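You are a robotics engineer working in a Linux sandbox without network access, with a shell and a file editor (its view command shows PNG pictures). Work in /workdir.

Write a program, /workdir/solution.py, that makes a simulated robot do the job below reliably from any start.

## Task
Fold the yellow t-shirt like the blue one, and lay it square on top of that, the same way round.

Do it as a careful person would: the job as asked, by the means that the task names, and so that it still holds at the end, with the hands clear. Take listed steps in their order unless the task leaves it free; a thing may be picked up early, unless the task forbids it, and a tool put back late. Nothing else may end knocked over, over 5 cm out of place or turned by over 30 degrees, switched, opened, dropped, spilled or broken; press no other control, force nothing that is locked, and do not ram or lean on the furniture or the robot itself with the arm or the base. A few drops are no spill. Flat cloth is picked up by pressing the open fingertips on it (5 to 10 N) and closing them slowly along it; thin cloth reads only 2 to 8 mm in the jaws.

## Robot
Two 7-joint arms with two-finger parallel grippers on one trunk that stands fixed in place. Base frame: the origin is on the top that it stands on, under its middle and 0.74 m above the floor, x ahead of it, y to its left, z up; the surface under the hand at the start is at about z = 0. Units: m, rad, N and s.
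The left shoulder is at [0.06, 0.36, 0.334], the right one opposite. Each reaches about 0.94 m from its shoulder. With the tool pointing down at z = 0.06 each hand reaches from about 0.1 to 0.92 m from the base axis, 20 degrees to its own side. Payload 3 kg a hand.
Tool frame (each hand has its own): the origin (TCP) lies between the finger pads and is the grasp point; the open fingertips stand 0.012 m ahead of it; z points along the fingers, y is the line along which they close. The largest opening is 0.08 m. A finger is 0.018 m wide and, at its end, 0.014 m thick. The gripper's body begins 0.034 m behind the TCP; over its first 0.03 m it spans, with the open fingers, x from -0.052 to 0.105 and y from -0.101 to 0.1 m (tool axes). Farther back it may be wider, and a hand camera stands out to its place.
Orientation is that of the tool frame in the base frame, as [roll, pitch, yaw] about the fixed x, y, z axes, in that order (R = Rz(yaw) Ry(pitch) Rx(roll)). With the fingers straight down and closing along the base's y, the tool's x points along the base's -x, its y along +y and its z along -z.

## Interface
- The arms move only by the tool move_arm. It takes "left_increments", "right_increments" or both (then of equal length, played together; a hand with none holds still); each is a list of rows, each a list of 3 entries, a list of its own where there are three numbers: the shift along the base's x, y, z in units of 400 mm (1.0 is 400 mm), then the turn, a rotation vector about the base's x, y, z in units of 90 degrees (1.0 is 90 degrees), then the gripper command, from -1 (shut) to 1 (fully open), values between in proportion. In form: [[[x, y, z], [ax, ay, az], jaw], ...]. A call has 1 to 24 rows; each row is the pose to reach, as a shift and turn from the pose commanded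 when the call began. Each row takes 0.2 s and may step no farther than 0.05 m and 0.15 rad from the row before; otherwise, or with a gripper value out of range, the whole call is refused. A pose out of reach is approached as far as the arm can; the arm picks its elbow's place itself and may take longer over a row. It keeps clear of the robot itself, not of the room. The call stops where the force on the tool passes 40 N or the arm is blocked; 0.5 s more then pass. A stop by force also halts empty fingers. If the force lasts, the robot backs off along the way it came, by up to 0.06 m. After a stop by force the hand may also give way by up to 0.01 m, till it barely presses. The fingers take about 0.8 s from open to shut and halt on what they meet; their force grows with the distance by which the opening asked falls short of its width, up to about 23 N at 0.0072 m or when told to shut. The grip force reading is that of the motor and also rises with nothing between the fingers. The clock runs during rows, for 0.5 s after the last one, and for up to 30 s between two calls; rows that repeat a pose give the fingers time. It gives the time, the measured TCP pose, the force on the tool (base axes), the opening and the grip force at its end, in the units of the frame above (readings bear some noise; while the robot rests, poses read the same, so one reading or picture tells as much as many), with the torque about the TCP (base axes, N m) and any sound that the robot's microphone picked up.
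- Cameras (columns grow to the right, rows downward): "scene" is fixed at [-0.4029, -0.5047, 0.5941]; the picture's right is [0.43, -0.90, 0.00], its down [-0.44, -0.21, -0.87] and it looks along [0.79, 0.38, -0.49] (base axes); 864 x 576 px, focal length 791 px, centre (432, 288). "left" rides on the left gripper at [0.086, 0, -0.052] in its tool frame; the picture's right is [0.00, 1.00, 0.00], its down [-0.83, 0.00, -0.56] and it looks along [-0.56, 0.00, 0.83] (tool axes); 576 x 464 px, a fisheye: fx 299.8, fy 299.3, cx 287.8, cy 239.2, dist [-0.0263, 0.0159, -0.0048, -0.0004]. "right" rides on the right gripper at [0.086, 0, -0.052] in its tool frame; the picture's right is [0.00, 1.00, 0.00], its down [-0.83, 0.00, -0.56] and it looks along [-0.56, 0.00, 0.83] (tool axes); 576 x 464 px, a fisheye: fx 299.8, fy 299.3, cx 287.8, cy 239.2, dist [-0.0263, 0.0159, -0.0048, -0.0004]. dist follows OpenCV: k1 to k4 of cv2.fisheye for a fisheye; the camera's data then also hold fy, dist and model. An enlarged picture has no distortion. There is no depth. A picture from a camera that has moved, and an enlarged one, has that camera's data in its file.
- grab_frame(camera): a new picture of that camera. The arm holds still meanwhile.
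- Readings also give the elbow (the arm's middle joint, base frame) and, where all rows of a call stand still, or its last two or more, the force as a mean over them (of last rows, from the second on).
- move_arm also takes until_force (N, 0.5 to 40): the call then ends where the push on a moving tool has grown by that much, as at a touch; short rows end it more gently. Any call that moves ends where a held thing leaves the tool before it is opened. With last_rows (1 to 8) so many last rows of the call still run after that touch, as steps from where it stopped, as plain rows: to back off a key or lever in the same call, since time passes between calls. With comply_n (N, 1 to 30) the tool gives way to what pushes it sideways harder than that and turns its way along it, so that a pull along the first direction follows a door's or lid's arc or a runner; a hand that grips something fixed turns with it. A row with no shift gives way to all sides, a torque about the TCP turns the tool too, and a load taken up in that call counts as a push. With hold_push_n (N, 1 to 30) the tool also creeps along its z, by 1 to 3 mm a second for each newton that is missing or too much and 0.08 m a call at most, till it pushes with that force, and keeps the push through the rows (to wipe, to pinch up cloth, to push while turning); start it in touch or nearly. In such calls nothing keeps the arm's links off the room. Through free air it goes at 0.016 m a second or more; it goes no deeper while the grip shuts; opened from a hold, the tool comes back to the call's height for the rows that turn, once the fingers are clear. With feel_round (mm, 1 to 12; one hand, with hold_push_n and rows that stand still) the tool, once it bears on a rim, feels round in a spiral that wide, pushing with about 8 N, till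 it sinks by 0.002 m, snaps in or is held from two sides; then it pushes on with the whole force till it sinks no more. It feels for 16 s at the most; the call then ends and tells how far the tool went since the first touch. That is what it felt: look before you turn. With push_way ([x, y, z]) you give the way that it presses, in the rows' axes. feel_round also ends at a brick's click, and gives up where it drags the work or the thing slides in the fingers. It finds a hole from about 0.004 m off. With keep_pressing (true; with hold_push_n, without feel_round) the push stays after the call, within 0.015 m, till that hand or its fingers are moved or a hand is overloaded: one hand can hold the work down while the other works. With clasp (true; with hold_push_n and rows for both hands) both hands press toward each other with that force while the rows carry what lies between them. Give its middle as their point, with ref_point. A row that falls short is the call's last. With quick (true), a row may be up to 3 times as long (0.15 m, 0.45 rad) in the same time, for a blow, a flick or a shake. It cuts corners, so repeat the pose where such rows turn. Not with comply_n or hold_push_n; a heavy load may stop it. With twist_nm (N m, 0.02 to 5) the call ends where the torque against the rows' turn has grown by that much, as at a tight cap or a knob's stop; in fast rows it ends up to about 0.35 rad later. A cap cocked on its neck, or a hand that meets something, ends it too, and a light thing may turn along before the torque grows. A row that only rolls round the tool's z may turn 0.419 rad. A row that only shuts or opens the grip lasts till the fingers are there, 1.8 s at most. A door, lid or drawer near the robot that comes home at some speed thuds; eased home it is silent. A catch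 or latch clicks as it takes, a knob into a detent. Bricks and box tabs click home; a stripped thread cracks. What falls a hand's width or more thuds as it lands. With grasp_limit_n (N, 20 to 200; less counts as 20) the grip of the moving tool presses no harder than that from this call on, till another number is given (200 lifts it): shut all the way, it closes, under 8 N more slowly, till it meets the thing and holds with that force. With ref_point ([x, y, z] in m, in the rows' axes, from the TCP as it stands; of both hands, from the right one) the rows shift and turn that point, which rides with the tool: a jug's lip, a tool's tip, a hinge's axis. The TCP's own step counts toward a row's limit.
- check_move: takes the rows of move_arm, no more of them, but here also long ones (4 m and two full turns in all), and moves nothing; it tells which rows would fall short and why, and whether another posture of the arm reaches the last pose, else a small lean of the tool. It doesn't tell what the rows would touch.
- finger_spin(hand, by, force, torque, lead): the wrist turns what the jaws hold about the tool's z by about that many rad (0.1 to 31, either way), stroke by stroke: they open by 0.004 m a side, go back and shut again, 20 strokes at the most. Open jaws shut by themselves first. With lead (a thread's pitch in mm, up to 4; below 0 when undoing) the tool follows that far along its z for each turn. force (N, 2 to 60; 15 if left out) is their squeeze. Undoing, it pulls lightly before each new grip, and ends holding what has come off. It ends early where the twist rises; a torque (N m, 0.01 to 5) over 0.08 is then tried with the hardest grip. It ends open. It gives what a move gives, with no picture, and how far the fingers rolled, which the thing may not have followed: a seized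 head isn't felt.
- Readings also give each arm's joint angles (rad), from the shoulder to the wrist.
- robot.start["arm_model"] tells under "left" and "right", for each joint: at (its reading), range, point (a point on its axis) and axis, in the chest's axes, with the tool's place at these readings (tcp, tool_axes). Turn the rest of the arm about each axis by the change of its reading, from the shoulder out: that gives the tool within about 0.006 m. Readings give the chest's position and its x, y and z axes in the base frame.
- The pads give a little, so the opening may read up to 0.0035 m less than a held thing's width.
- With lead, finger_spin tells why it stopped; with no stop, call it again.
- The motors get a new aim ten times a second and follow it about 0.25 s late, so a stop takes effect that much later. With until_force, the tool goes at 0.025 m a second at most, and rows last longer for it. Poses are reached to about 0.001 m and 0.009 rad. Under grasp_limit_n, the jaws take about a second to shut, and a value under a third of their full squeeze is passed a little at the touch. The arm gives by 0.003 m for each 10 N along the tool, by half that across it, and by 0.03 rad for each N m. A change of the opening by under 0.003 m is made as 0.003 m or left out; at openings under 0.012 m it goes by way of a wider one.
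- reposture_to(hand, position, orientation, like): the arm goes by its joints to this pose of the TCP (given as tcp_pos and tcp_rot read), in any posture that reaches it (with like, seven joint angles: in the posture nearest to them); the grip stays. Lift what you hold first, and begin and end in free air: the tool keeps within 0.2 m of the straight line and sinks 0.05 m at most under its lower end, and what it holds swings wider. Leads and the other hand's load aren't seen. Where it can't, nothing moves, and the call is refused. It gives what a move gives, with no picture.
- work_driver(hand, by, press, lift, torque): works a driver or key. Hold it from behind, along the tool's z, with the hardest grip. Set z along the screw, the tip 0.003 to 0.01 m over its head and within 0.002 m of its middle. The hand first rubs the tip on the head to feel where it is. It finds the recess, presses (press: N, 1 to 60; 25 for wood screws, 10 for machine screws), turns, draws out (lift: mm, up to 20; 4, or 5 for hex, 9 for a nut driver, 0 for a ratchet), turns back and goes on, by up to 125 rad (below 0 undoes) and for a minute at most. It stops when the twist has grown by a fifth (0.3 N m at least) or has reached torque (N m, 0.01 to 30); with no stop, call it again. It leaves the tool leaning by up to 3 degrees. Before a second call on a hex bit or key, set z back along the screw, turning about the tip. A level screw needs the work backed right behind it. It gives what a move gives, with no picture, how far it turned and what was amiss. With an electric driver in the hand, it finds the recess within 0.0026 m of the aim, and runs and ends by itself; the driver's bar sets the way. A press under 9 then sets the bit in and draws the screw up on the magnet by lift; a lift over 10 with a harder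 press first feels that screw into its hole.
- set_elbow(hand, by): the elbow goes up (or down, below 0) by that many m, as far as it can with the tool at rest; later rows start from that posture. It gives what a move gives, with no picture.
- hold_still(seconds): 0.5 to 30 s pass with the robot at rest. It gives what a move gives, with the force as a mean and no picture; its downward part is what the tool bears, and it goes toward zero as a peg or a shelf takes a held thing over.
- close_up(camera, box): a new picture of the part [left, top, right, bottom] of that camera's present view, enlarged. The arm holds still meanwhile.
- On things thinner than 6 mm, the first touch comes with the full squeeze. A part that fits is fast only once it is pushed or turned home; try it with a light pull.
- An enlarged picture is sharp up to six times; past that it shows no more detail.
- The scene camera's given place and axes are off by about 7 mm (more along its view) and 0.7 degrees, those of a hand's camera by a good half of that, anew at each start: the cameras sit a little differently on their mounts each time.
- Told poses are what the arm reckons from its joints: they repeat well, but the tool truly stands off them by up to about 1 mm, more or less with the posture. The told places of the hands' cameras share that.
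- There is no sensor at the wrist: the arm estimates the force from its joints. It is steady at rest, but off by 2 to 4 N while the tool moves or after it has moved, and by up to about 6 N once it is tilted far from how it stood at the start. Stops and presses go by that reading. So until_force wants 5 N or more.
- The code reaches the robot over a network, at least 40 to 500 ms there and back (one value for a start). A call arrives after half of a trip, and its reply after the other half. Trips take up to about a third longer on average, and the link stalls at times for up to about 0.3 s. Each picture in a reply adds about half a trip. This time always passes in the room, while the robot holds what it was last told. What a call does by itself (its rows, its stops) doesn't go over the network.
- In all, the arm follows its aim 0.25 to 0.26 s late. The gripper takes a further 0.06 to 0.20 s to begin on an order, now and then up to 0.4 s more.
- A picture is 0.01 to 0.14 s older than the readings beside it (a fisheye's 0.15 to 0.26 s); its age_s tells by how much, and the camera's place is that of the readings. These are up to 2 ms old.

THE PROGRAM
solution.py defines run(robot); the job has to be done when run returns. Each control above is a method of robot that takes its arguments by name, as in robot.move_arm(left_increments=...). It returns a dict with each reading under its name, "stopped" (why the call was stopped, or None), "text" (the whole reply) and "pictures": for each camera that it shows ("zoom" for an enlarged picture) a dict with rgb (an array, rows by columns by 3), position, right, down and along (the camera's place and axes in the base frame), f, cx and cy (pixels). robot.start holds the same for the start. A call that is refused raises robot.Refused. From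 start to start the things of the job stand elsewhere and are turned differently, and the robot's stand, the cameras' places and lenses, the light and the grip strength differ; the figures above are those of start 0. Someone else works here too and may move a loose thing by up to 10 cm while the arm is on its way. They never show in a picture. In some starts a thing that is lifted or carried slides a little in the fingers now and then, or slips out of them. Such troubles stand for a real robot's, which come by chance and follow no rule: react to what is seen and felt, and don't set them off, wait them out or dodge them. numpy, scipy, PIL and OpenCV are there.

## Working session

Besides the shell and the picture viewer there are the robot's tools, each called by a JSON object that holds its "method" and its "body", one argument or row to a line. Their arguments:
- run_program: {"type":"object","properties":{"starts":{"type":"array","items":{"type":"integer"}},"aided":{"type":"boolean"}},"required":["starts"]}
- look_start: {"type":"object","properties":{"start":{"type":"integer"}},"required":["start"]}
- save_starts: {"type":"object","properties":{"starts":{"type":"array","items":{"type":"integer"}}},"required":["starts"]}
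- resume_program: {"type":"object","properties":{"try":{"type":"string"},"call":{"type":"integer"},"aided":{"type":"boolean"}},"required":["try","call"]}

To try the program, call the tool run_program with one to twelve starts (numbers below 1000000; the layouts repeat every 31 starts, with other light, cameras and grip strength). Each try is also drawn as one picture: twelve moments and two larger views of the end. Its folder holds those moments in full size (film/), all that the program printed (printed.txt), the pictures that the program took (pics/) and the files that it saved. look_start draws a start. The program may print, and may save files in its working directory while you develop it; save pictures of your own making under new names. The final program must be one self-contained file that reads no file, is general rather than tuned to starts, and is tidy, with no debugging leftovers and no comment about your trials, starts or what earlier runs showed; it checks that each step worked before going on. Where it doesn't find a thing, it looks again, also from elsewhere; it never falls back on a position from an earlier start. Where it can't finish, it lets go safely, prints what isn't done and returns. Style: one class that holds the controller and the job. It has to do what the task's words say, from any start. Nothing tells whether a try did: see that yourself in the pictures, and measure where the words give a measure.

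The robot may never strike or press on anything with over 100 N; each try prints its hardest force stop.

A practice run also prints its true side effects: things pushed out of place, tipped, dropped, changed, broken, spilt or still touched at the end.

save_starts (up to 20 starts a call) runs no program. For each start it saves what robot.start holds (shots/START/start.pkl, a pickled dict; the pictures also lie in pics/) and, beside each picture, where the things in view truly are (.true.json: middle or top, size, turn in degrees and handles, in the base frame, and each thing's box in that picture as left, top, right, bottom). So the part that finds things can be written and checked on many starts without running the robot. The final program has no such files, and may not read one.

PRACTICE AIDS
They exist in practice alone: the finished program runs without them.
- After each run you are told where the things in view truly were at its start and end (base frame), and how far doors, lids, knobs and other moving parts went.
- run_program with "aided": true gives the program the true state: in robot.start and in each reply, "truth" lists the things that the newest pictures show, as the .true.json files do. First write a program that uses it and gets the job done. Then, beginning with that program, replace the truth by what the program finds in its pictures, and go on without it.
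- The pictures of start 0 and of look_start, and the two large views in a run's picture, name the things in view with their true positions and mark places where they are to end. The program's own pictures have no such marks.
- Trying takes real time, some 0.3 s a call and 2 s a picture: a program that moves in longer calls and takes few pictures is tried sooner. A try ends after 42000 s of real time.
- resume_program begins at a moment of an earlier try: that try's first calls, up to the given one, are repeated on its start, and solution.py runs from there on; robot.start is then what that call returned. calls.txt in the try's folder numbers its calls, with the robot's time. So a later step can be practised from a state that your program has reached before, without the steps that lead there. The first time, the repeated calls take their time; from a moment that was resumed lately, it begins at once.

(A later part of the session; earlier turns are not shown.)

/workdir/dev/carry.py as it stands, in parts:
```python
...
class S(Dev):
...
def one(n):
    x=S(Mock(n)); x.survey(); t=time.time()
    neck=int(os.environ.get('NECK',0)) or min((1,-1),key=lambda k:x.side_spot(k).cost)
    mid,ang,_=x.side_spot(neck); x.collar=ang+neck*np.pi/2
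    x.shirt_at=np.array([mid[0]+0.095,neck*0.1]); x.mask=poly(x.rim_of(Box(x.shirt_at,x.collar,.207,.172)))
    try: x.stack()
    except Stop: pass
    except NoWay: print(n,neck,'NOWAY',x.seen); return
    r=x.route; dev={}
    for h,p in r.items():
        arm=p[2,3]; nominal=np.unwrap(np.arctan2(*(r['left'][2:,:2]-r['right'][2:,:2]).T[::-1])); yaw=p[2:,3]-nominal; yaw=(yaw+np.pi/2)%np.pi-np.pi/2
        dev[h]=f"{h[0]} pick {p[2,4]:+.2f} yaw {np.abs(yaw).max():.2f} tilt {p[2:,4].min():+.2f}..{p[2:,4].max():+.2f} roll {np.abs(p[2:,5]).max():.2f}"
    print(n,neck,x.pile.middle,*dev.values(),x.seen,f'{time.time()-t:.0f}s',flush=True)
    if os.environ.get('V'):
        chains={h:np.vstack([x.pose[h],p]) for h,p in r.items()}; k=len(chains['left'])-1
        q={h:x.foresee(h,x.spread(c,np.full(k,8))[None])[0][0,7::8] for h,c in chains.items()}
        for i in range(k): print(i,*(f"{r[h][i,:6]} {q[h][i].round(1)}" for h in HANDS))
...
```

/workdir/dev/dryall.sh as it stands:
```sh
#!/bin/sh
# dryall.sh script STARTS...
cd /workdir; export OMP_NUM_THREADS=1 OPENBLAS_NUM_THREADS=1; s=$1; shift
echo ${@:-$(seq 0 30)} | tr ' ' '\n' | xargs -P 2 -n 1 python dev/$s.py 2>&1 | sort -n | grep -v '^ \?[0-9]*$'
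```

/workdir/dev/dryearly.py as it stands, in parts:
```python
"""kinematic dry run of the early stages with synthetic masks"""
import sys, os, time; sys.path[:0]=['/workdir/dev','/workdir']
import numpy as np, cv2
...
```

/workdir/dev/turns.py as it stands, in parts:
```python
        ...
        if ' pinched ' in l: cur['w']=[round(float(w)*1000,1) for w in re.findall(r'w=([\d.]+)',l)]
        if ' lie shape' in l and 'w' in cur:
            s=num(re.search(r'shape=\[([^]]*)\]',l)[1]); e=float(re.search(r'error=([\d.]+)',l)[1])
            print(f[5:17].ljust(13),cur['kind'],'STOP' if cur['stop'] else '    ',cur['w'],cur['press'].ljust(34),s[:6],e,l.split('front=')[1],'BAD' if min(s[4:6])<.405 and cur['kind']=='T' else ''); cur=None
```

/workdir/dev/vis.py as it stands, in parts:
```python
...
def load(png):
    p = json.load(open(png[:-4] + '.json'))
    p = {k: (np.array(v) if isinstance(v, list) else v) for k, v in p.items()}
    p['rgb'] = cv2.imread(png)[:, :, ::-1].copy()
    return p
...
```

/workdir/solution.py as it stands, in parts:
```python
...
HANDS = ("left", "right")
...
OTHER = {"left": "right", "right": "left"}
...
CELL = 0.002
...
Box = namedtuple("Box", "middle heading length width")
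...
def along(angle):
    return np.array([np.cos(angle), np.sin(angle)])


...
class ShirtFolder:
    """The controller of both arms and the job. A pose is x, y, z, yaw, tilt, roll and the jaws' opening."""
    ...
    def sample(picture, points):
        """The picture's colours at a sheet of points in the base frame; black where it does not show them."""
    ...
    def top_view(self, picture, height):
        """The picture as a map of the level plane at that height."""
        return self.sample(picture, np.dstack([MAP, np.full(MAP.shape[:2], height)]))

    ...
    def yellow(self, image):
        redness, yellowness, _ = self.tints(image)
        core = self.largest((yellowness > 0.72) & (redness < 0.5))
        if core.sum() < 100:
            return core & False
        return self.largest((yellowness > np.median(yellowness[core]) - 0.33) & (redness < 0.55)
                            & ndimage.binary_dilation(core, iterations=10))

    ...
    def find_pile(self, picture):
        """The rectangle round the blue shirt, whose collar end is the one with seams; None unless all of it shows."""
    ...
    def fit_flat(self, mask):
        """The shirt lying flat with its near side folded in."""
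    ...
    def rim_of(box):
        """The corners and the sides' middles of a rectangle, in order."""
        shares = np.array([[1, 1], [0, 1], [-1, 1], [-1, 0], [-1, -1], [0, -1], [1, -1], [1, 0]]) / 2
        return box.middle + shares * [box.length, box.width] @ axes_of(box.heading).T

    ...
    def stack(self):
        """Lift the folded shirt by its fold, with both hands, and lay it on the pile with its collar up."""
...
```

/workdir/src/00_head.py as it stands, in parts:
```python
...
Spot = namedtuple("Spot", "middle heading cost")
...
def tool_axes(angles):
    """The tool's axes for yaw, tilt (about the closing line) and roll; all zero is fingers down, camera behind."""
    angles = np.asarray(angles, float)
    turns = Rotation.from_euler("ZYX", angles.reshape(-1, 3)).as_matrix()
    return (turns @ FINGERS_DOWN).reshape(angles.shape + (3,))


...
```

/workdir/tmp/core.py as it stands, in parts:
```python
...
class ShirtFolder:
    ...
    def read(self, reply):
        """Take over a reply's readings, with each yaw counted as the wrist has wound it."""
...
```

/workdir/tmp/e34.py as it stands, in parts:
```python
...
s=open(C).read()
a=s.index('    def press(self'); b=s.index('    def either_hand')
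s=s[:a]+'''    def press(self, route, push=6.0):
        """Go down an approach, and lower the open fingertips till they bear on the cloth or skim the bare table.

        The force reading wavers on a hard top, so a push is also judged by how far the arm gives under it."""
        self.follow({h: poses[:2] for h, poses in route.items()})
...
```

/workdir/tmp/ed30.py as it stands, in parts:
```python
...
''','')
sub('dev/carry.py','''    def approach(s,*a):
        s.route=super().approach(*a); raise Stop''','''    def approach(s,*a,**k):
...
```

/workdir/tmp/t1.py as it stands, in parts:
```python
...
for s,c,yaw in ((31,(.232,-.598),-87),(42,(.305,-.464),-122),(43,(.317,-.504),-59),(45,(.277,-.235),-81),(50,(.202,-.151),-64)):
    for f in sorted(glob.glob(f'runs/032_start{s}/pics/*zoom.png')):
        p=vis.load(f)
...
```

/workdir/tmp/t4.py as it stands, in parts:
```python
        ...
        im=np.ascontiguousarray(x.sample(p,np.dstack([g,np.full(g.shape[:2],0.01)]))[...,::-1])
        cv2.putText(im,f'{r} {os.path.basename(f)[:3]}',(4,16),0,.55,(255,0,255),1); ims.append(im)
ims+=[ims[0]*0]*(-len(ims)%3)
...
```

View /workdir/tmp/a.png

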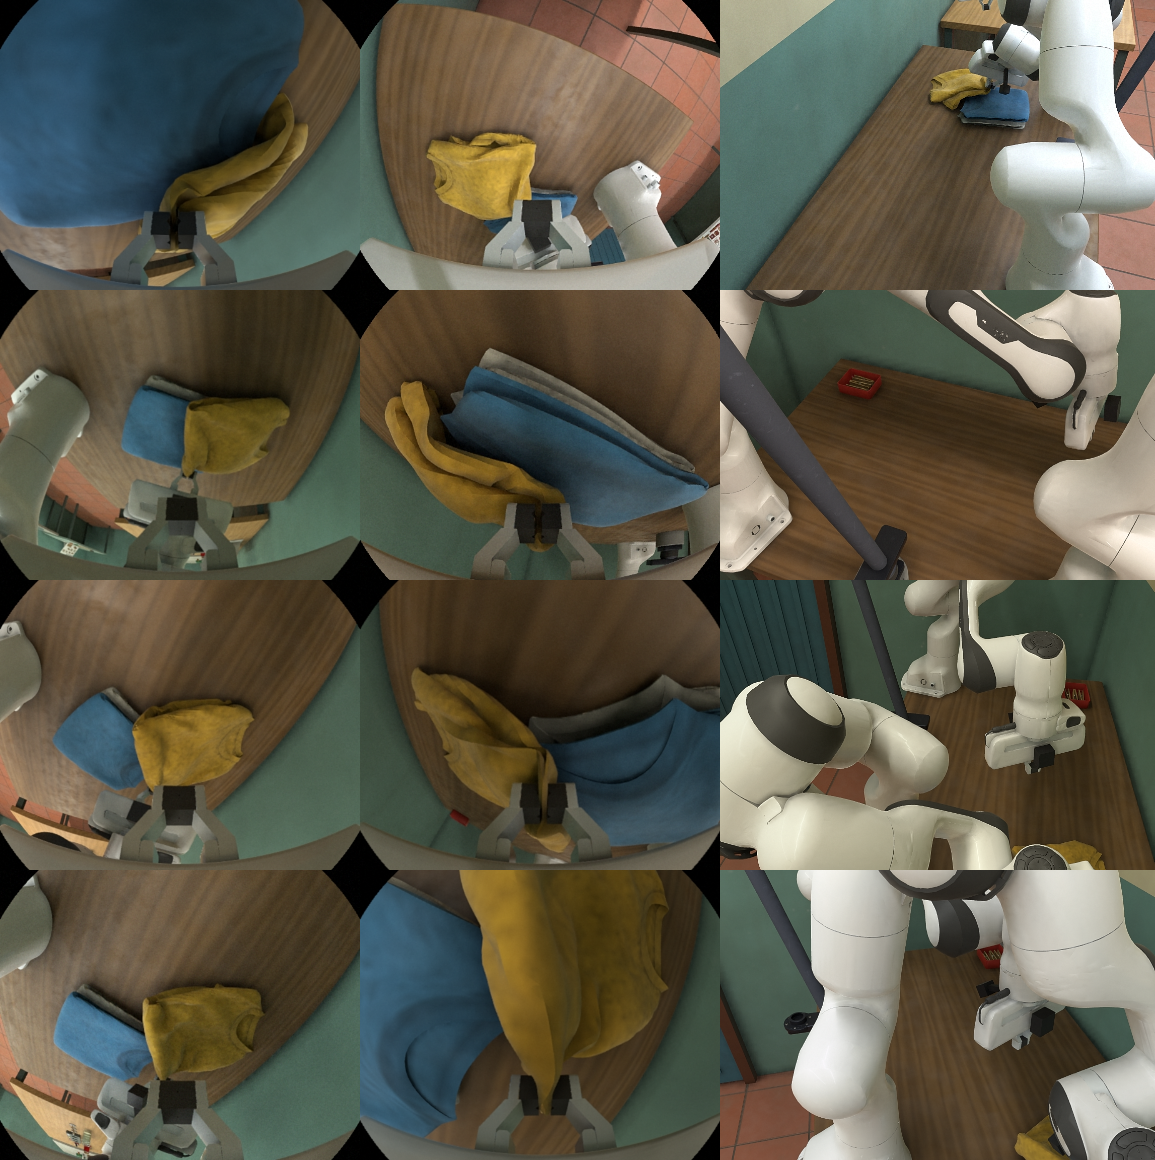

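```bash
cd /workdir && cat > dev/endpile.py <<'E'
import sys; sys.path[:0]=['/workdir/dev','/workdir']
import numpy as np, cv2, glob, vis, os
from solution import *
x=ShirtFolder.__new__(ShirtFolder); ims=[]
for r in sys.argv[1:]:
    for h in HANDS:
        z=sorted(glob.glob(f"/workdir/runs/{r.replace('_','_start')}/pics/*{h}.png"))
        for f in (z[1],z[-1]):
            p=vis.load(f); b=x.find_pile(p)
            if b:
                print(r,os.path.basename(f),np.hstack(b).round(3)); c=b.middle; R=.17; N=280
                g=np.stack(np.meshgrid(c[0]+np.linspace(R,-R,N),c[1]+np.linspace(R,-R,N),indexing='ij'),2)
                im=np.ascontiguousarray(x.sample(p,np.dstack([g,np.full(g.shape[:2],0.03)]))[...,::-1]); cv2.putText(im,f'{r} {os.path.basename(f)[:3]}',(4,16),0,.55,(255,0,255),1); ims.append(im)
ims+=[ims[0]*0]*(-len(ims)%4)
cv2.imwrite('tmp/a.png',np.vstack([np.hstack(ims[i:i+4]) for i in range(0,len(ims),4)]))
E
python dev/endpile.py 034_73 034_90 034_37 033_47 033_55; for s in 31 42 43 45 50; do echo == $s; grep "folded blue t-shirt" runs/032_start$s/log.txt | awk '{k=$4 $6 $7 $8 $9 $10 $11; if(k!=p[$4])print; p[$4]=k}' | cut -c1-150; done
```

```text
034_73 213_left.png [ 0.281 -0.425 -0.659  0.211  0.159]
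034_73 003_right.png [ 0.309 -0.465 -0.542  0.215  0.176]
034_73 214_right.png [ 0.279 -0.453 -0.688  0.215  0.176]
034_90 003_right.png [ 0.288 -0.539 -0.232  0.214  0.174]
034_90 220_right.png [ 0.289 -0.541 -0.229  0.214  0.175]
034_37 002_left.png [ 0.219 -0.125  0.625  0.212  0.173]
034_37 286_left.png [ 0.222 -0.117  0.681  0.211  0.172]
034_37 003_right.png [ 0.207 -0.14   0.603  0.214  0.183]
034_37 287_right.png [ 0.211 -0.135  0.661  0.214  0.182]
033_47 002_left.png [ 0.321  0.316 -3.135  0.214  0.176]
033_47 178_left.png [ 0.322  0.317 -3.13   0.213  0.176]
033_47 003_right.png [ 0.315  0.319 -3.13   0.206  0.174]
033_47 179_right.png [ 0.315  0.318 -3.131  0.207  0.174]
033_55 002_left.png [ 0.293  0.185 -2.592  0.215  0.18 ]
033_55 240_left.png [ 0.294  0.185 -2.597  0.216  0.18 ]
033_55 003_right.png [ 0.29   0.173 -2.587  0.207  0.17 ]
033_55 241_right.png [ 0.291  0.173 -2.588  0.207  0.169]
== 31
 407.1  2629     folded blue t-shirt [0.232, -0.598, 0.031] {'yaw': -87.0}
== 42
 399.9  2199     folded blue t-shirt [0.305, -0.464, 0.031] {'yaw': -122.0}
== 43
 317.1  1802     folded blue t-shirt [0.317, -0.504, 0.031] {'yaw': -59.0}
== 45
 373.2  2211     folded blue t-shirt [0.277, -0.235, 0.031] {'yaw': -81.0}
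 434.8  2532     folded blue t-shirt [0.251, -0.213, 0.031] {'yaw': -87.0}
== 50
```

View /workdir/tmp/a.png

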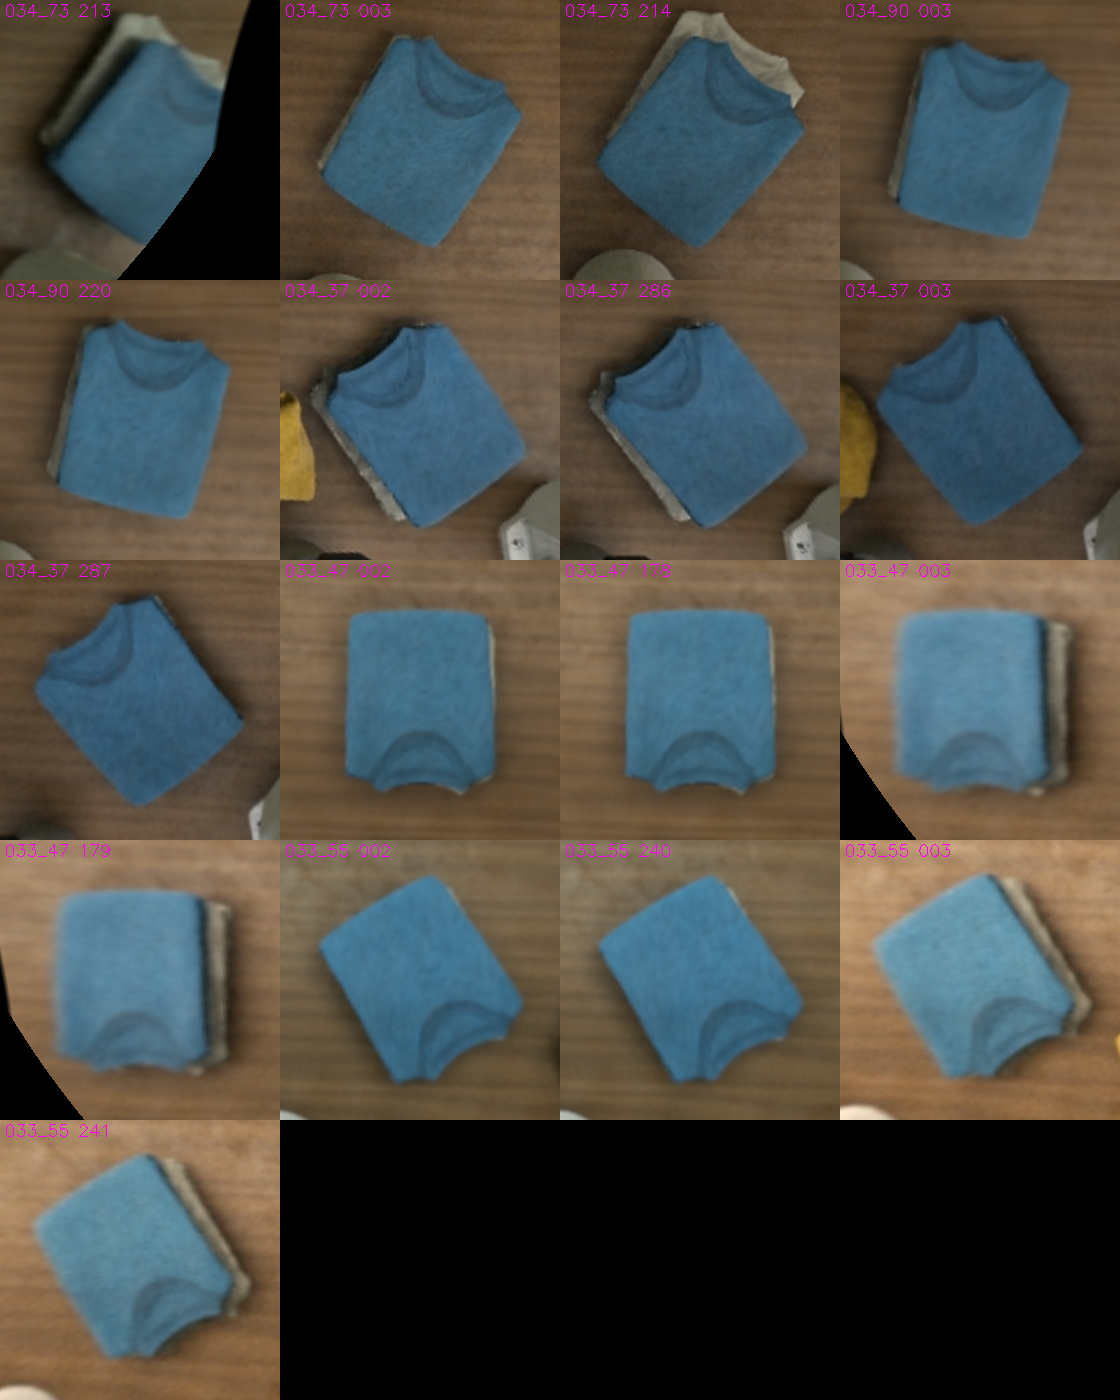

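```bash
cd /workdir && cat > dev/middraw.py <<'E'
import sys,re; sys.path[:0]=['/workdir/dev','/workdir']
import numpy as np, cv2, glob, vis, os
from solution import *
x=ShirtFolder.__new__(ShirtFolder); ims=[]
for r in sys.argv[1:]:
    d=f"/workdir/runs/{r.replace('_','_start')}"
    l=[l for l in open(d+'/log.txt') if ' folding ' in l][-1]; v=np.array(re.search(r'pile=\[([^]]*)\]',l)[1].split(),float); b=Box(v[:2],*v[2:]); lead=re.search(r'lead=(\w+)',l)[1]
    n=int(sorted(glob.glob(d+'/pics/*scene.png'))[-1].split('/')[-1][:3])
    nxt=[f for f in sorted(glob.glob(d+'/pics/*zoom.png')) if int(f.split('/')[-1][:3])>n][0]
    for f in (f"{d}/pics/{n-(2 if lead=='right' else 1):03d}_{OTHER[lead]}.png",nxt):
        p=vis.load(f); c=b.middle+.07*along(b.heading); R=.24; N=320
        g=np.stack(np.meshgrid(c[0]+np.linspace(R,-R,N),c[1]+np.linspace(R,-R,N),indexing='ij'),2)
        im=np.ascontiguousarray(x.sample(p,np.dstack([g,np.full(g.shape[:2],0.038)]))[...,::-1]); cv2.putText(im,f'{r} {lead}',(4,16),0,.55,(255,0,255),1); ims.append(im)
        cv2.polylines(im,[np.round((c+R-x.rim_of(b))[:,::-1]/(2*R)*(N-1)).astype(np.int32)],True,(255,255,255),1)
ims+=[ims[0]*0]*(-len(ims)%4)
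cv2.imwrite('tmp/a.png',np.vstack([np.hstack(ims[i:i+4]) for i in range(0,len(ims),4)]))
E
python dev/middraw.py 034_73 032_45 034_37 034_90 032_31 032_42 032_43
```

```text
(no output)
```

View /workdir/tmp/a.png

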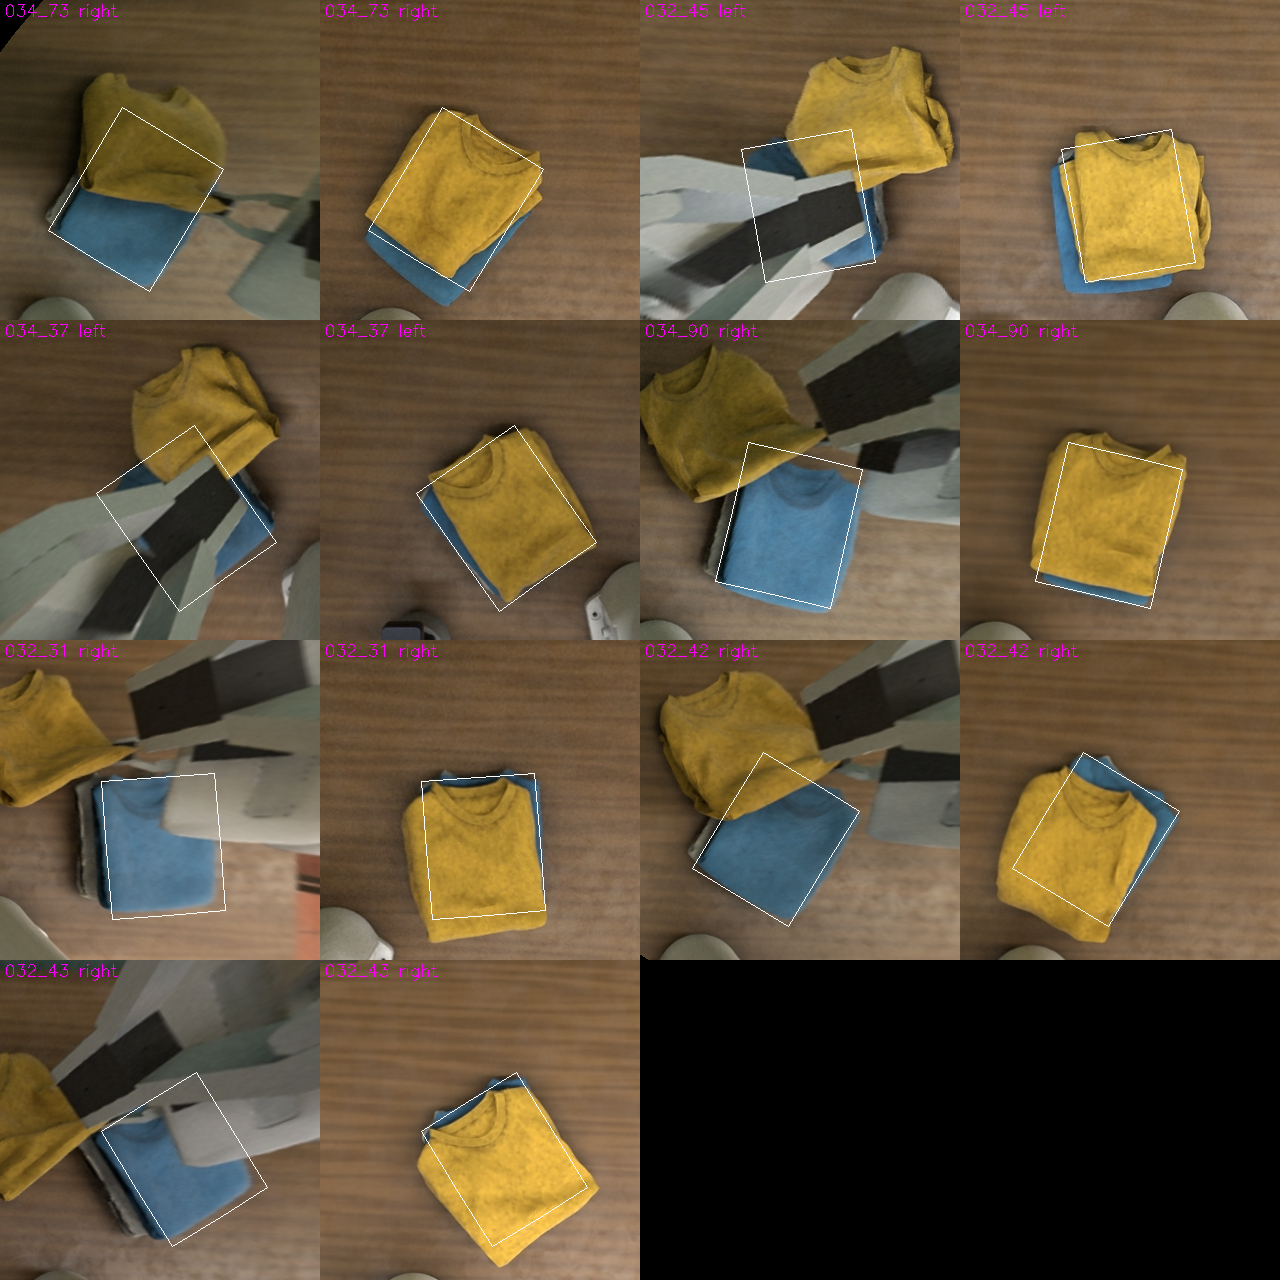

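```bash
cd /workdir && cat > dev/direct.py <<'E'
import sys; sys.path[:0]=['/workdir/dev','/workdir']
import carry
from carry import *
D=float(os.environ.get('D',0))
def staging(s,half,hang):
    e=s.pile.middle+(0.004-hang/2+D)*along(s.pile.heading)
    return [(Spot(e,s.pile.heading,0),lead,Spot(e,s.pile.heading,0)) for lead in (HANDS if s.pile.middle[1]>-.36 else HANDS[::-1])][:1]
S.staging=staging
old=S.carrying
def carrying(s,*a):
    w=old(s,*a)
    for h in w: w[h][:,4]=0; w[h]=w[h][:9]
    return w
S.carrying=carrying
for n in map(int,sys.argv[1:]): one(n)
E
time F= dev/dryall.sh direct 0 6 10 11 12 13 14 19 20 26 28 | cut -c1-330
```

```text
0 -1 NOWAY [(106.8, 0.041), (1.6, 0.003), (54.0, 0.023)]
6 1 [ 0.21 -0.15] l pick -0.45 yaw 0.26 tilt -0.59..-0.10 roll 0.11 r pick -0.01 yaw 0.32 tilt -0.35..-0.01 roll 0.79 [(8.3, 0.006)] 5s
10 -1 NOWAY [(316.8, 0.069), (0.0, 0.0), (349.8, 0.078)]
11 -1 [ 0.3  -0.46] l pick -0.03 yaw 0.10 tilt -0.54..-0.03 roll 0.52 r pick -0.40 yaw 0.33 tilt -0.58..-0.24 roll 0.57 [(7.7, 0.005)] 5s
12 -1 [ 0.32 -0.51] l pick -0.06 yaw 0.28 tilt -0.50..-0.04 roll 0.41 r pick -0.39 yaw 0.31 tilt -0.53..-0.18 roll 0.11 [(6.0, 0.005)] 4s
13 1 [ 0.3  -0.22] l pick -0.41 yaw 0.36 tilt -0.73..-0.22 roll 0.11 r pick -0.06 yaw 0.25 tilt -0.24..+0.43 roll 0.53 [(7.4, 0.005)] 7s
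14 1 [ 0.28 -0.24] l pick -0.27 yaw 0.03 tilt -0.39..-0.16 roll 0.11 r pick -0.22 yaw 0.23 tilt -0.78..-0.04 roll 0.60 [(7.6, 0.006)] 17s
19 1 [ 0.19 -0.15] l pick -0.39 yaw 0.28 tilt -0.39..+0.07 roll 0.46 r pick -0.27 yaw 0.42 tilt -0.30..+0.01 roll 0.92 [(17.4, 0.012)] 69s
20 1 [ 0.26 -0.5 ] l pick -0.21 yaw 0.52 tilt -0.55..+0.15 roll 0.75 r pick -0.30 yaw 0.19 tilt -0.48..-0.01 roll 0.51 [(16.1, 0.013)] 74s
26 1 [ 0.32 -0.33] l pick +0.55 yaw 0.28 tilt +0.46..+0.92 roll 0.29 r pick -0.07 yaw 0.20 tilt -0.62..-0.03 roll 0.15 [(12.0, 0.005)] 23s
28 -1 [ 0.29 -0.54] l pick -0.15 yaw 0.13 tilt -0.95..+0.01 roll 0.31 r pick -0.34 yaw 0.08 tilt -0.48..-0.14 roll 0.11 [(7.9, 0.006)] 13s
real	4m42.255s
user	8m55.215s
sys	0m14.748s
```

```bash
cd /workdir && python - <<'E'
s=open('dev/carry.py').read()
a=s.index("        dev[h]=f"); b=s.index("\n",a)
s=s[:a]+'''        z=tool_axes(p[:,3:6])[:,:2,2]; fr=np.stack([along(nominal-np.pi/2).T,along(nominal).T],1)*np.sign(np.cos(x.pile.heading)); c=np.einsum('nij,nj->ni',fr,z[2:])
        dev[h]=f"| {h[0]} yaw {np.abs(yaw[:10]).max():.2f} ahead {c[[4,6,7,8,9],0]} left {c[[0,2,4,7,9],1]}"'''+s[b:]
open('dev/carry.py','w').write(s)
s=open('dev/direct.py').read()
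s=s.replace("w[h][:,4]=0; w[h]=w[h][:9]","w[h][:,4]*=float(os.environ.get('ROLL',1)); w[h]=w[h][:int(os.environ.get('ROWS',99))]")
open('dev/direct.py','w').write(s)
E
time ROWS=9 timeout 570 dev/dryall.sh direct 6 11 12 13 14 19 20 26 28 | cut -c1-330
```

```text
6 1 [ 0.21 -0.15] | l yaw 0.33 ahead [-0.01  0.01  0.06  0.09  0.09] left [-0.42 -0.28 -0.19 -0.23  0.01] | r yaw 0.32 ahead [-0.01 -0.15 -0.48 -0.6  -0.62] left [ 0.02  0.44 -0.02  0.21  0.4 ] [(9.4, 0.005)] 9s
11 -1 [ 0.3  -0.46] | l yaw 0.11 ahead [0.55 0.25 0.24 0.38 0.37] left [-0.04 -0.28 -0.36 -0.32 -0.24] | r yaw 0.31 ahead [-0.01 -0.13 -0.36 -0.49 -0.48] left [0.4  0.31 0.24 0.36 0.52] [(8.3, 0.003)] 5s
12 -1 [ 0.32 -0.51] | l yaw 0.22 ahead [ 0.02 -0.01 -0.04 -0.22 -0.34] left [-0.53 -0.46 -0.49 -0.63 -0.51] | r yaw 0.22 ahead [ 0.03 -0.01  0.3   0.52  0.46] left [0.44 0.33 0.23 0.2  0.21] [(11.1, 0.005)] 15s
13 1 [ 0.3  -0.22] | l yaw 0.27 ahead [-0.01 -0.02  0.14  0.26  0.29] left [-0.39 -0.46 -0.11 -0.25 -0.37] | r yaw 0.10 ahead [-0.   -0.11 -0.26 -0.4  -0.47] left [ 0.05  0.1   0.02 -0.32 -0.42] [(7.0, 0.004)] 6s
14 1 [ 0.28 -0.24] | l yaw 0.04 ahead [0.09 0.18 0.48 0.68 0.61] left [-0.38 -0.45 -0.1  -0.06  0.  ] | r yaw 0.33 ahead [ 0.12 -0.1  -0.48 -0.67 -0.71] left [ 0.08  0.17 -0.03 -0.04 -0.03] [(7.7, 0.003)] 19s
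19 1 [ 0.19 -0.15] | l yaw 0.26 ahead [-0.09 -0.2  -0.18 -0.38 -0.43] left [-0.37 -0.57 -0.28 -0.05 -0.05] | r yaw 0.41 ahead [-0.17 -0.45 -0.59 -0.75 -0.74] left [ 0.12  0.06 -0.07  0.05  0.28] [(12.6, 0.006)] 29s
20 1 [ 0.26 -0.5 ] | l yaw 0.43 ahead [ 0.18 -0.14 -0.41 -0.66 -0.86] left [-0.44 -0.38 -0.21 -0.22 -0.12] | r yaw 0.13 ahead [0.01 0.11 0.16 0.27 0.18] left [0.05 0.09 0.24 0.58 0.68] [(34.1, 0.02), (0.0, 0.0), (28.1, 0.016)] 148s
26 1 [ 0.32 -0.33] | l yaw 0.47 ahead [-0.04 -0.09  0.   -0.03 -0.18] left [-0.37 -0.5  -0.33 -0.25 -0.3 ] | r yaw 0.21 ahead [ 0.08 -0.05 -0.18 -0.14 -0.21] left [ 0.02 -0.02  0.26  0.46  0.49] [(8.9, 0.002)] 11s
28 -1 [ 0.29 -0.54] | l yaw 0.19 ahead [ 0.48  0.15 -0.13 -0.   -0.22] left [ 0.02 -0.33 -0.66 -0.53 -0.37] | r yaw 0.37 ahead [-0.    0.08  0.02  0.07  0.06] left [0.42 0.44 0.03 0.23 0.45] [(10.2, 0.006)] 12s
real	3m5.373s
user	4m15.608s
sys	0m6.133s
```

```bash
cd /workdir && grep -h "TROUBLE\| short \|STOP.*blocked" runs/032_start*/log.txt runs/033_start*/log.txt | sed 's/ q=\[[^]]*\]//g' | cut -c1-260
```

```text
 313.1  2333 state TROUBLE stack no clear way for the arms l:[0.38  0.34  0.52  0.007 0.352 0.001] F[0.4, -1.8, 0.7] w=0.078 r:[ 0.38  -0.34   0.52   0.002  0.353  0.002] F[2.3, -0.9, -2.4] w=0.0798
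 470.4  2885 state TROUBLE check the collar does not show in the middle l:[ 0.38   0.339  0.519 -0.004  0.356  0.002] F[0.2, 0.0, 1.5] w=0.08 r:[ 0.36  -0.78   0.3    0.002  0.573  0.009] F[2.3, -0.8, -1.1] w=0.078
 515.1  2717 state TROUBLE square_up the shirt does not lie square on the pile l:[ 0.38   0.34   0.52  -0.002  0.347  0.   ] F[1.2, 0.4, -0.8] w=0.0777 r:[ 0.392 -0.536  0.099 -2.564  0.031 -0.004] F[1.0, 0.3, -1.5] w=0.0248
 375.2  2093 state TROUBLE check the shirt does not lie square on the pile l:[0.38  0.34  0.521 0.04  0.358 0.004] F[1.0, -0.3, 0.6] w=0.0799 r:[ 0.421 -0.769  0.3   -0.001  0.571 -0.002] F[-0.7, 1.7, -0.1] w=0.0799
 142.1  1031 state TROUBLE fold_side the shirt does not come to lie flat l:[ 0.42   0.323  0.519 -0.006  0.347 -0.008] F[0.6, 1.0, -1.4] w=0.0777 r:[ 0.38  -0.341  0.52   0.003  0.346  0.008] F[-1.3, 0.2, 1.0] w=0.0789
 438.5  2534 state TROUBLE check the collar does not show in the middle l:[ 0.379  0.34   0.521 -0.     0.349  0.006] F[0.1, 1.0, -0.5] w=0.08 r:[ 0.36  -0.479  0.3   -0.002  0.569 -0.004] F[-0.3, 2.4, -1.3] w=0.0798
 449.9  2532 short ['right hand out of reach, approached as far as the arm can: row 14 (row 14: the arm would meet the other arm; short by 0.021 m and 0.052 rad)']
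 449.9  2532 state TROUBLE stack a hand fell short of its way l:[ 0.427  0.063  0.121 -2.725  0.253  0.087] F[3.8, 0.2, -0.1] w=0.0422 r:[ 0.31   0.008  0.137  0.109 -0.262  0.316] F[2.2, -1.7, -0.8] w=0.0396
 526.1  2739 state TROUBLE stack stopped in row 14 (right hand): the force on the tool passed its limit at 52 N (the readings are from after the stop); the commanded pose is now the measured one l:[ 0.469 -0.043  0.243 -1.215 -0.339  0.376] F[3.1, -0.2, -0.1] 
 548.8  2808 state TROUBLE stack the shirt is not folded neatly l:[ 0.403  0.03   0.52  -0.     0.351  0.002] F[3.4, 1.3, -0.3] w=0.0799 r:[ 0.38  -0.39   0.52   0.004  0.354 -0.002] F[2.0, -0.1, 0.9] w=0.0799
  54.7   514 state TROUBLE shake_out the shirt does not hang from the hand l:[ 0.4    0.3    0.34  -1.461  0.747 -0.464] F[-0.9, 1.8, -1.8] w=0.08 r:[0.379 0.    0.548 1.082 0.003 0.004] F[-1.1, -0.7, -0.9] w=0.0039
  59.4   549 state TROUBLE shake_out no clear way for the arms l:[ 0.4    0.3    0.34  -1.457  0.749 -0.463] F[-1.0, 1.7, -1.6] w=0.08 r:[ 0.339  0.     0.08   1.082  0.005 -0.005] F[-2.3, -0.7, 0.2] w=0.0398
  59.4   551 state TROUBLE shake_out no clear way for the arms l:[ 0.4    0.3    0.34  -1.457  0.749 -0.463] F[-1.0, 1.7, -1.6] w=0.08 r:[ 0.339  0.     0.08   1.082  0.005 -0.005] F[-2.3, -0.7, 0.2] w=0.0398
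  59.4   553 state TROUBLE shake_out no clear way for the arms l:[ 0.4    0.3    0.34  -1.457  0.749 -0.463] F[-1.0, 1.7, -1.6] w=0.08 r:[ 0.339  0.     0.08   1.082  0.005 -0.005] F[-2.3, -0.7, 0.2] w=0.0398
  59.4   556 state TROUBLE shake_out no clear way for the arms l:[ 0.4    0.3    0.34  -1.457  0.749 -0.463] F[-1.0, 1.7, -1.6] w=0.08 r:[ 0.339  0.     0.08   1.082  0.005 -0.005] F[-2.3, -0.7, 0.2] w=0.0398
  59.4   558 state TROUBLE shake_out no clear way for the arms l:[ 0.4    0.3    0.34  -1.457  0.749 -0.463] F[-1.0, 1.7, -1.6] w=0.08 r:[ 0.339  0.     0.08   1.082  0.005 -0.005] F[-2.3, -0.7, 0.2] w=0.0398
  59.4   560 state TROUBLE shake_out no clear way for the arms l:[ 0.4    0.3    0.34  -1.457  0.749 -0.463] F[-1.0, 1.7, -1.6] w=0.08 r:[ 0.339  0.     0.08   1.082  0.005 -0.005] F[-2.3, -0.7, 0.2] w=0.0398
  59.4   562 state TROUBLE shake_out no clear way for the arms l:[ 0.4    0.3    0.34  -1.457  0.749 -0.463] F[-1.0, 1.7, -1.6] w=0.08 r:[ 0.339  0.     0.08   1.082  0.005 -0.005] F[-2.3, -0.7, 0.2] w=0.0398
  59.4   565 state TROUBLE shake_out no clear way for the arms l:[ 0.4    0.3    0.34  -1.457  0.749 -0.463] F[-1.0, 1.7, -1.6] w=0.08 r:[ 0.339  0.     0.08   1.082  0.005 -0.005] F[-2.3, -0.7, 0.2] w=0.0398
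 152.8  1105 state TROUBLE fold_side something stands under a hand l:[ 0.321  0.186  0.061 -1.393  0.248 -0.128] F[-0.8, 1.3, 2.4] w=0.0399 r:[ 0.486 -0.098  0.059  1.828  0.016  0.002] F[0.3, -0.1, 0.4] w=0.0403
 247.3  1510 state TROUBLE fold_side something stands under a hand l:[ 0.309  0.191  0.065 -1.571  0.265 -0.222] F[-0.5, 0.7, 3.6] w=0.0399 r:[ 0.454 -0.144  0.064  1.831 -0.019  0.006] F[0.0, -0.8, 0.6] w=0.0403
 289.5  1741 state TROUBLE fold_side the shirt does not come to lie flat l:[ 0.38   0.413  0.521  0.007  0.353 -0.002] F[-1.0, 1.7, 1.1] w=0.0779 r:[ 0.39  -0.007  0.519  0.002  0.353 -0.013] F[1.0, -1.2, -1.2] w=0.0779
 347.6  1992 state TROUBLE check the shirt is not folded neatly l:[0.361 0.316 0.52  0.    0.353 0.001] F[0.6, 1.0, -2.7] w=0.08 r:[ 0.381 -0.34   0.52  -0.001  0.345  0.001] F[-1.1, -0.3, -0.2] w=0.08
 442.8  2688 state TROUBLE check the shirt is not folded neatly l:[ 0.36   0.183  0.52   0.002  0.356 -0.004] F[0.1, 0.1, -0.5] w=0.0799 r:[ 0.38  -0.34   0.52   0.007  0.346 -0.001] F[0.9, 1.0, -2.0] w=0.0795
 403.6  2164 state TROUBLE fold_side the shirt does not come to lie flat l:[ 0.209 -0.208  0.023 -1.77   0.    -0.004] F[0.6, -1.0, -0.5] w=0.04 r:[ 0.192 -0.573  0.022  1.624 -0.281  0.079] F[1.0, -0.8, 2.3] w=0.0404
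 422.9  2311 state TROUBLE fold_side the shirt does not come to lie flat l:[ 0.259 -0.168  0.022 -1.939 -0.004  0.002] F[-0.2, -1.3, -0.1] w=0.0402 r:[ 0.241 -0.534  0.022  1.524 -0.217  0.166] F[-0.2, 2.7, 0.3] w=0.04
```

```bash
cd /workdir && cat > dev/necks.py <<'E'
"""collect rectified collar patches of all 'lie' looks"""
import sys,re,pickle; sys.path[:0]=['/workdir/dev','/workdir']
import numpy as np, cv2, glob, vis, os
from solution import *
x=ShirtFolder.__new__(ShirtFolder)
P='/workdir/tmp/necks.pkl'; D=pickle.load(open(P,'rb')) if os.path.exists(P) else {}
for d in sorted(glob.glob('/workdir/runs/0[3-9]*_start*')):
    if not os.path.exists(d+'/log.txt') or not glob.glob(d+'/pics/*zoom.png'): continue
    name=os.path.basename(d).replace('start','')
    if name in D: continue
    want=[(np.array(re.search(r'shape=\[([^]]*)\]',l)[1].split(),float),float(re.search(r'front=([-\d.]+)',l)[1])) for l in open(d+'/log.txt') if ' lie shape' in l]
    D[name]=[]
    for f in sorted(glob.glob(d+'/pics/*zoom.png')):
        if not want: break
        p=vis.load(f); m=x.yellow(x.top_view(p,.004))
        if m.sum()*CELL**2<0.075: continue
        lie=x.fit_flat(m)
        k=[i for i,w in enumerate(want) if np.abs(w[0]-lie.shape)[:6].max()<.003]
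        if k: D[name].append((f,lie,want[k[0]][1])); want=want[k[0]+1:]
    print(name,len(D[name]),flush=True)
    pickle.dump(D,open(P,'wb'))
E
OMP_NUM_THREADS=1 timeout 570 python dev/necks.py
```

```text
032_31 2
032_42 3
032_43 3
032_45 1
032_50 3
032_59 0
033_33 6
033_40 3
033_47 2
033_55 3
033_56 6
033_60 6
034_37 3
034_44 0
034_73 3
034_86 7
034_90 5
034_91 2
```

```bash
cd /workdir && grep -B6 -A1 "TROUBLE stack" runs/032_start50/log.txt | grep -v faults | cut -c1-520; cat > dev/neckview.py <<'E'
import sys,re,pickle; sys.path[:0]=['/workdir/dev','/workdir']
import numpy as np, cv2, vis
from solution import *
x=ShirtFolder.__new__(ShirtFolder); D=pickle.load(open('/workdir/tmp/necks.pkl','rb')); ims=[]
for n in sys.argv[1:]:
    for f,lie,s in D[n][:5]:
        p=vis.load(f)
        grid = np.stack(np.meshgrid(np.arange(-0.02, 0.11, 0.0007), np.arange(-0.08, 0.09, 0.0007), indexing="ij"), 2)
        im=x.sample(p, np.dstack([lie.collar + grid @ lie.frame, np.full(grid.shape[:2], .004)]))
        g=np.log(im.astype(np.float32).mean(2)+4); g=np.clip(150+(g-np.median(g[60:]))*500,0,255).astype(np.uint8); im=np.dstack([g]*3).copy()
        cv2.putText(im,f'{n} {s:.2f}',(4,14),0,.5,(255,0,255),1); ims.append(im)
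ims+=[ims[0]*0]*(-len(ims)%5)
cv2.imwrite('tmp/a.png',np.vstack([np.hstack(ims[i:i+5]) for i in range(0,len(ims),5)]))
E
python dev/neckview.py 034_90 034_73 033_47 034_86 033_60 034_37 034_91
```

```text
 408.5  2479 carry hang=0.185 gaps=[0.039 0.036] options=[([0.2, -0.04], np.float64(0.07), np.float64(0.065), 'left'), ([0.2, -0.03], np.float64(-0.22), np.float64(0.081), 'left'), ([0.08, 0.16], np.float64(0.0), np.float64(0.155), 'right')]
 408.5  2513 plan cost=12.248 worst=0.008
 449.9  2532 short ['right hand out of reach, approached as far as the arm can: row 14 (row 14: the arm would meet the other arm; short by 0.021 m and 0.052 rad)']
 449.9  2532 state TROUBLE stack a hand fell short of its way l:[ 0.427  0.063  0.121 -2.725  0.253  0.087] F[3.8, 0.2, -0.1] w=0.0422 q=[0.7, 0.2, -0.1, 2.6, -0.7, 0.3, -1.5] r:[ 0.31   0.008  0.137  0.109 -0.262  0.316] F[2.2, -1.7, -0.8] w=0.0396 q=[1.0, 0.1, -0.2, 2.8, -0.8, -0.1, 1.4]
--
 469.8  2606 plan cost=6.688 worst=0.004
 515.5  2645 press z=[19.1 18.3] push=[0.1 5.4]
 516.8  2655 press z=[18.5 18.3] push=[0.1 5.5]
 518.8  2675 pinched l:[ 0.429  0.073  0.02  -2.979 -0.368 -0.116] F[2.3, 1.2, 3.7] w=0.005 q=[0.8, 0.5, -0.2, 2.2, 0.4, 0.8, -2.7] r:[ 0.289  0.059  0.019  0.243 -0.117  0.112] F[1.9, -2.9, 6.1] w=0.0079 q=[1.2, 0.5, -0.1, 2.5, 0.5, 0.0, 0.4]
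 518.8  2675 folding lead=left drawn=[-0.195  0.043] pile=[ 0.2   -0.158  0.467  0.207  0.171] end=[-1.012 -0.282  0.289  2.177 -0.263  0.028]
 526.1  2739 STOP stopped in row 14 (right hand): the force on the tool passed its limit at 52 N (the readings are from after the stop); the commanded pose is
 526.1  2739 state TROUBLE stack stopped in row 14 (right hand): the force on the tool passed its limit at 52 N (the readings are from after the stop); the commanded pose is now the measured one l:[ 0.469 -0.043  0.243 -1.215 -0.339  0.376] F[3.1, -0.2, -0.1] w=0.004 q=[0.2, 0.1, 0.6, 2.4, -0.8, 0.3, 0.3] r:[ 0.514 -0.166  0.243  1.94  -0.014  0.108] F[1.9, -0.4, 1.4] w=0.0069 q=[1.1, 0.0, -0.7, 2.3, 0.0, 1.0, -1.6]
 527.6  2752 plan cost=0.125 worst=0.001
 531.7  2784 plan cost=0.093 worst=0.001
 537.6  2799 <left> cross 0.003 [[0.356, 0.105, 0.002], [0.324, 0.02, 0.004], [0.427, -0.02, 0.001], [0.338, 0.019, 0.027]] neck [0.38, 0.062, 0.001] open 0.18 top 0.097 rect [[0.269, 0.033], [0.391, -0.068], [0.469, 0.067], [0.386, 0.126]] 
 537.6  2800 survey table=[ 0.612 -0.576  0.834] walls=[-0.2    0.612 -0.596  0.854] pile=[ 0.199 -0.16   0.452  0.204  0.171] shirt=[0.372 0.029]
 537.6  2800 plan cost=0.028 worst=0.0
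 541.3  2803 plan cost=0.036 worst=0.0
 548.8  2808 packet box=[0.376 0.035 2.419 0.16  0.158] over=0.02 fill=0.974
 548.8  2808 state TROUBLE stack the shirt is not folded neatly l:[ 0.403  0.03   0.52  -0.     0.351  0.002] F[3.4, 1.3, -0.3] w=0.0799 q=[0.6, -0.1, 0.1, 1.6, 0.2, 1.8, 0.7] r:[ 0.38  -0.39   0.52   0.004  0.354 -0.002] F[2.0, -0.1, 0.9] w=0.0799 q=[0.5, -0.5, -0.4, 2.0, -0.2, 2.0, 0.1]
 548.8  2808 enough
```

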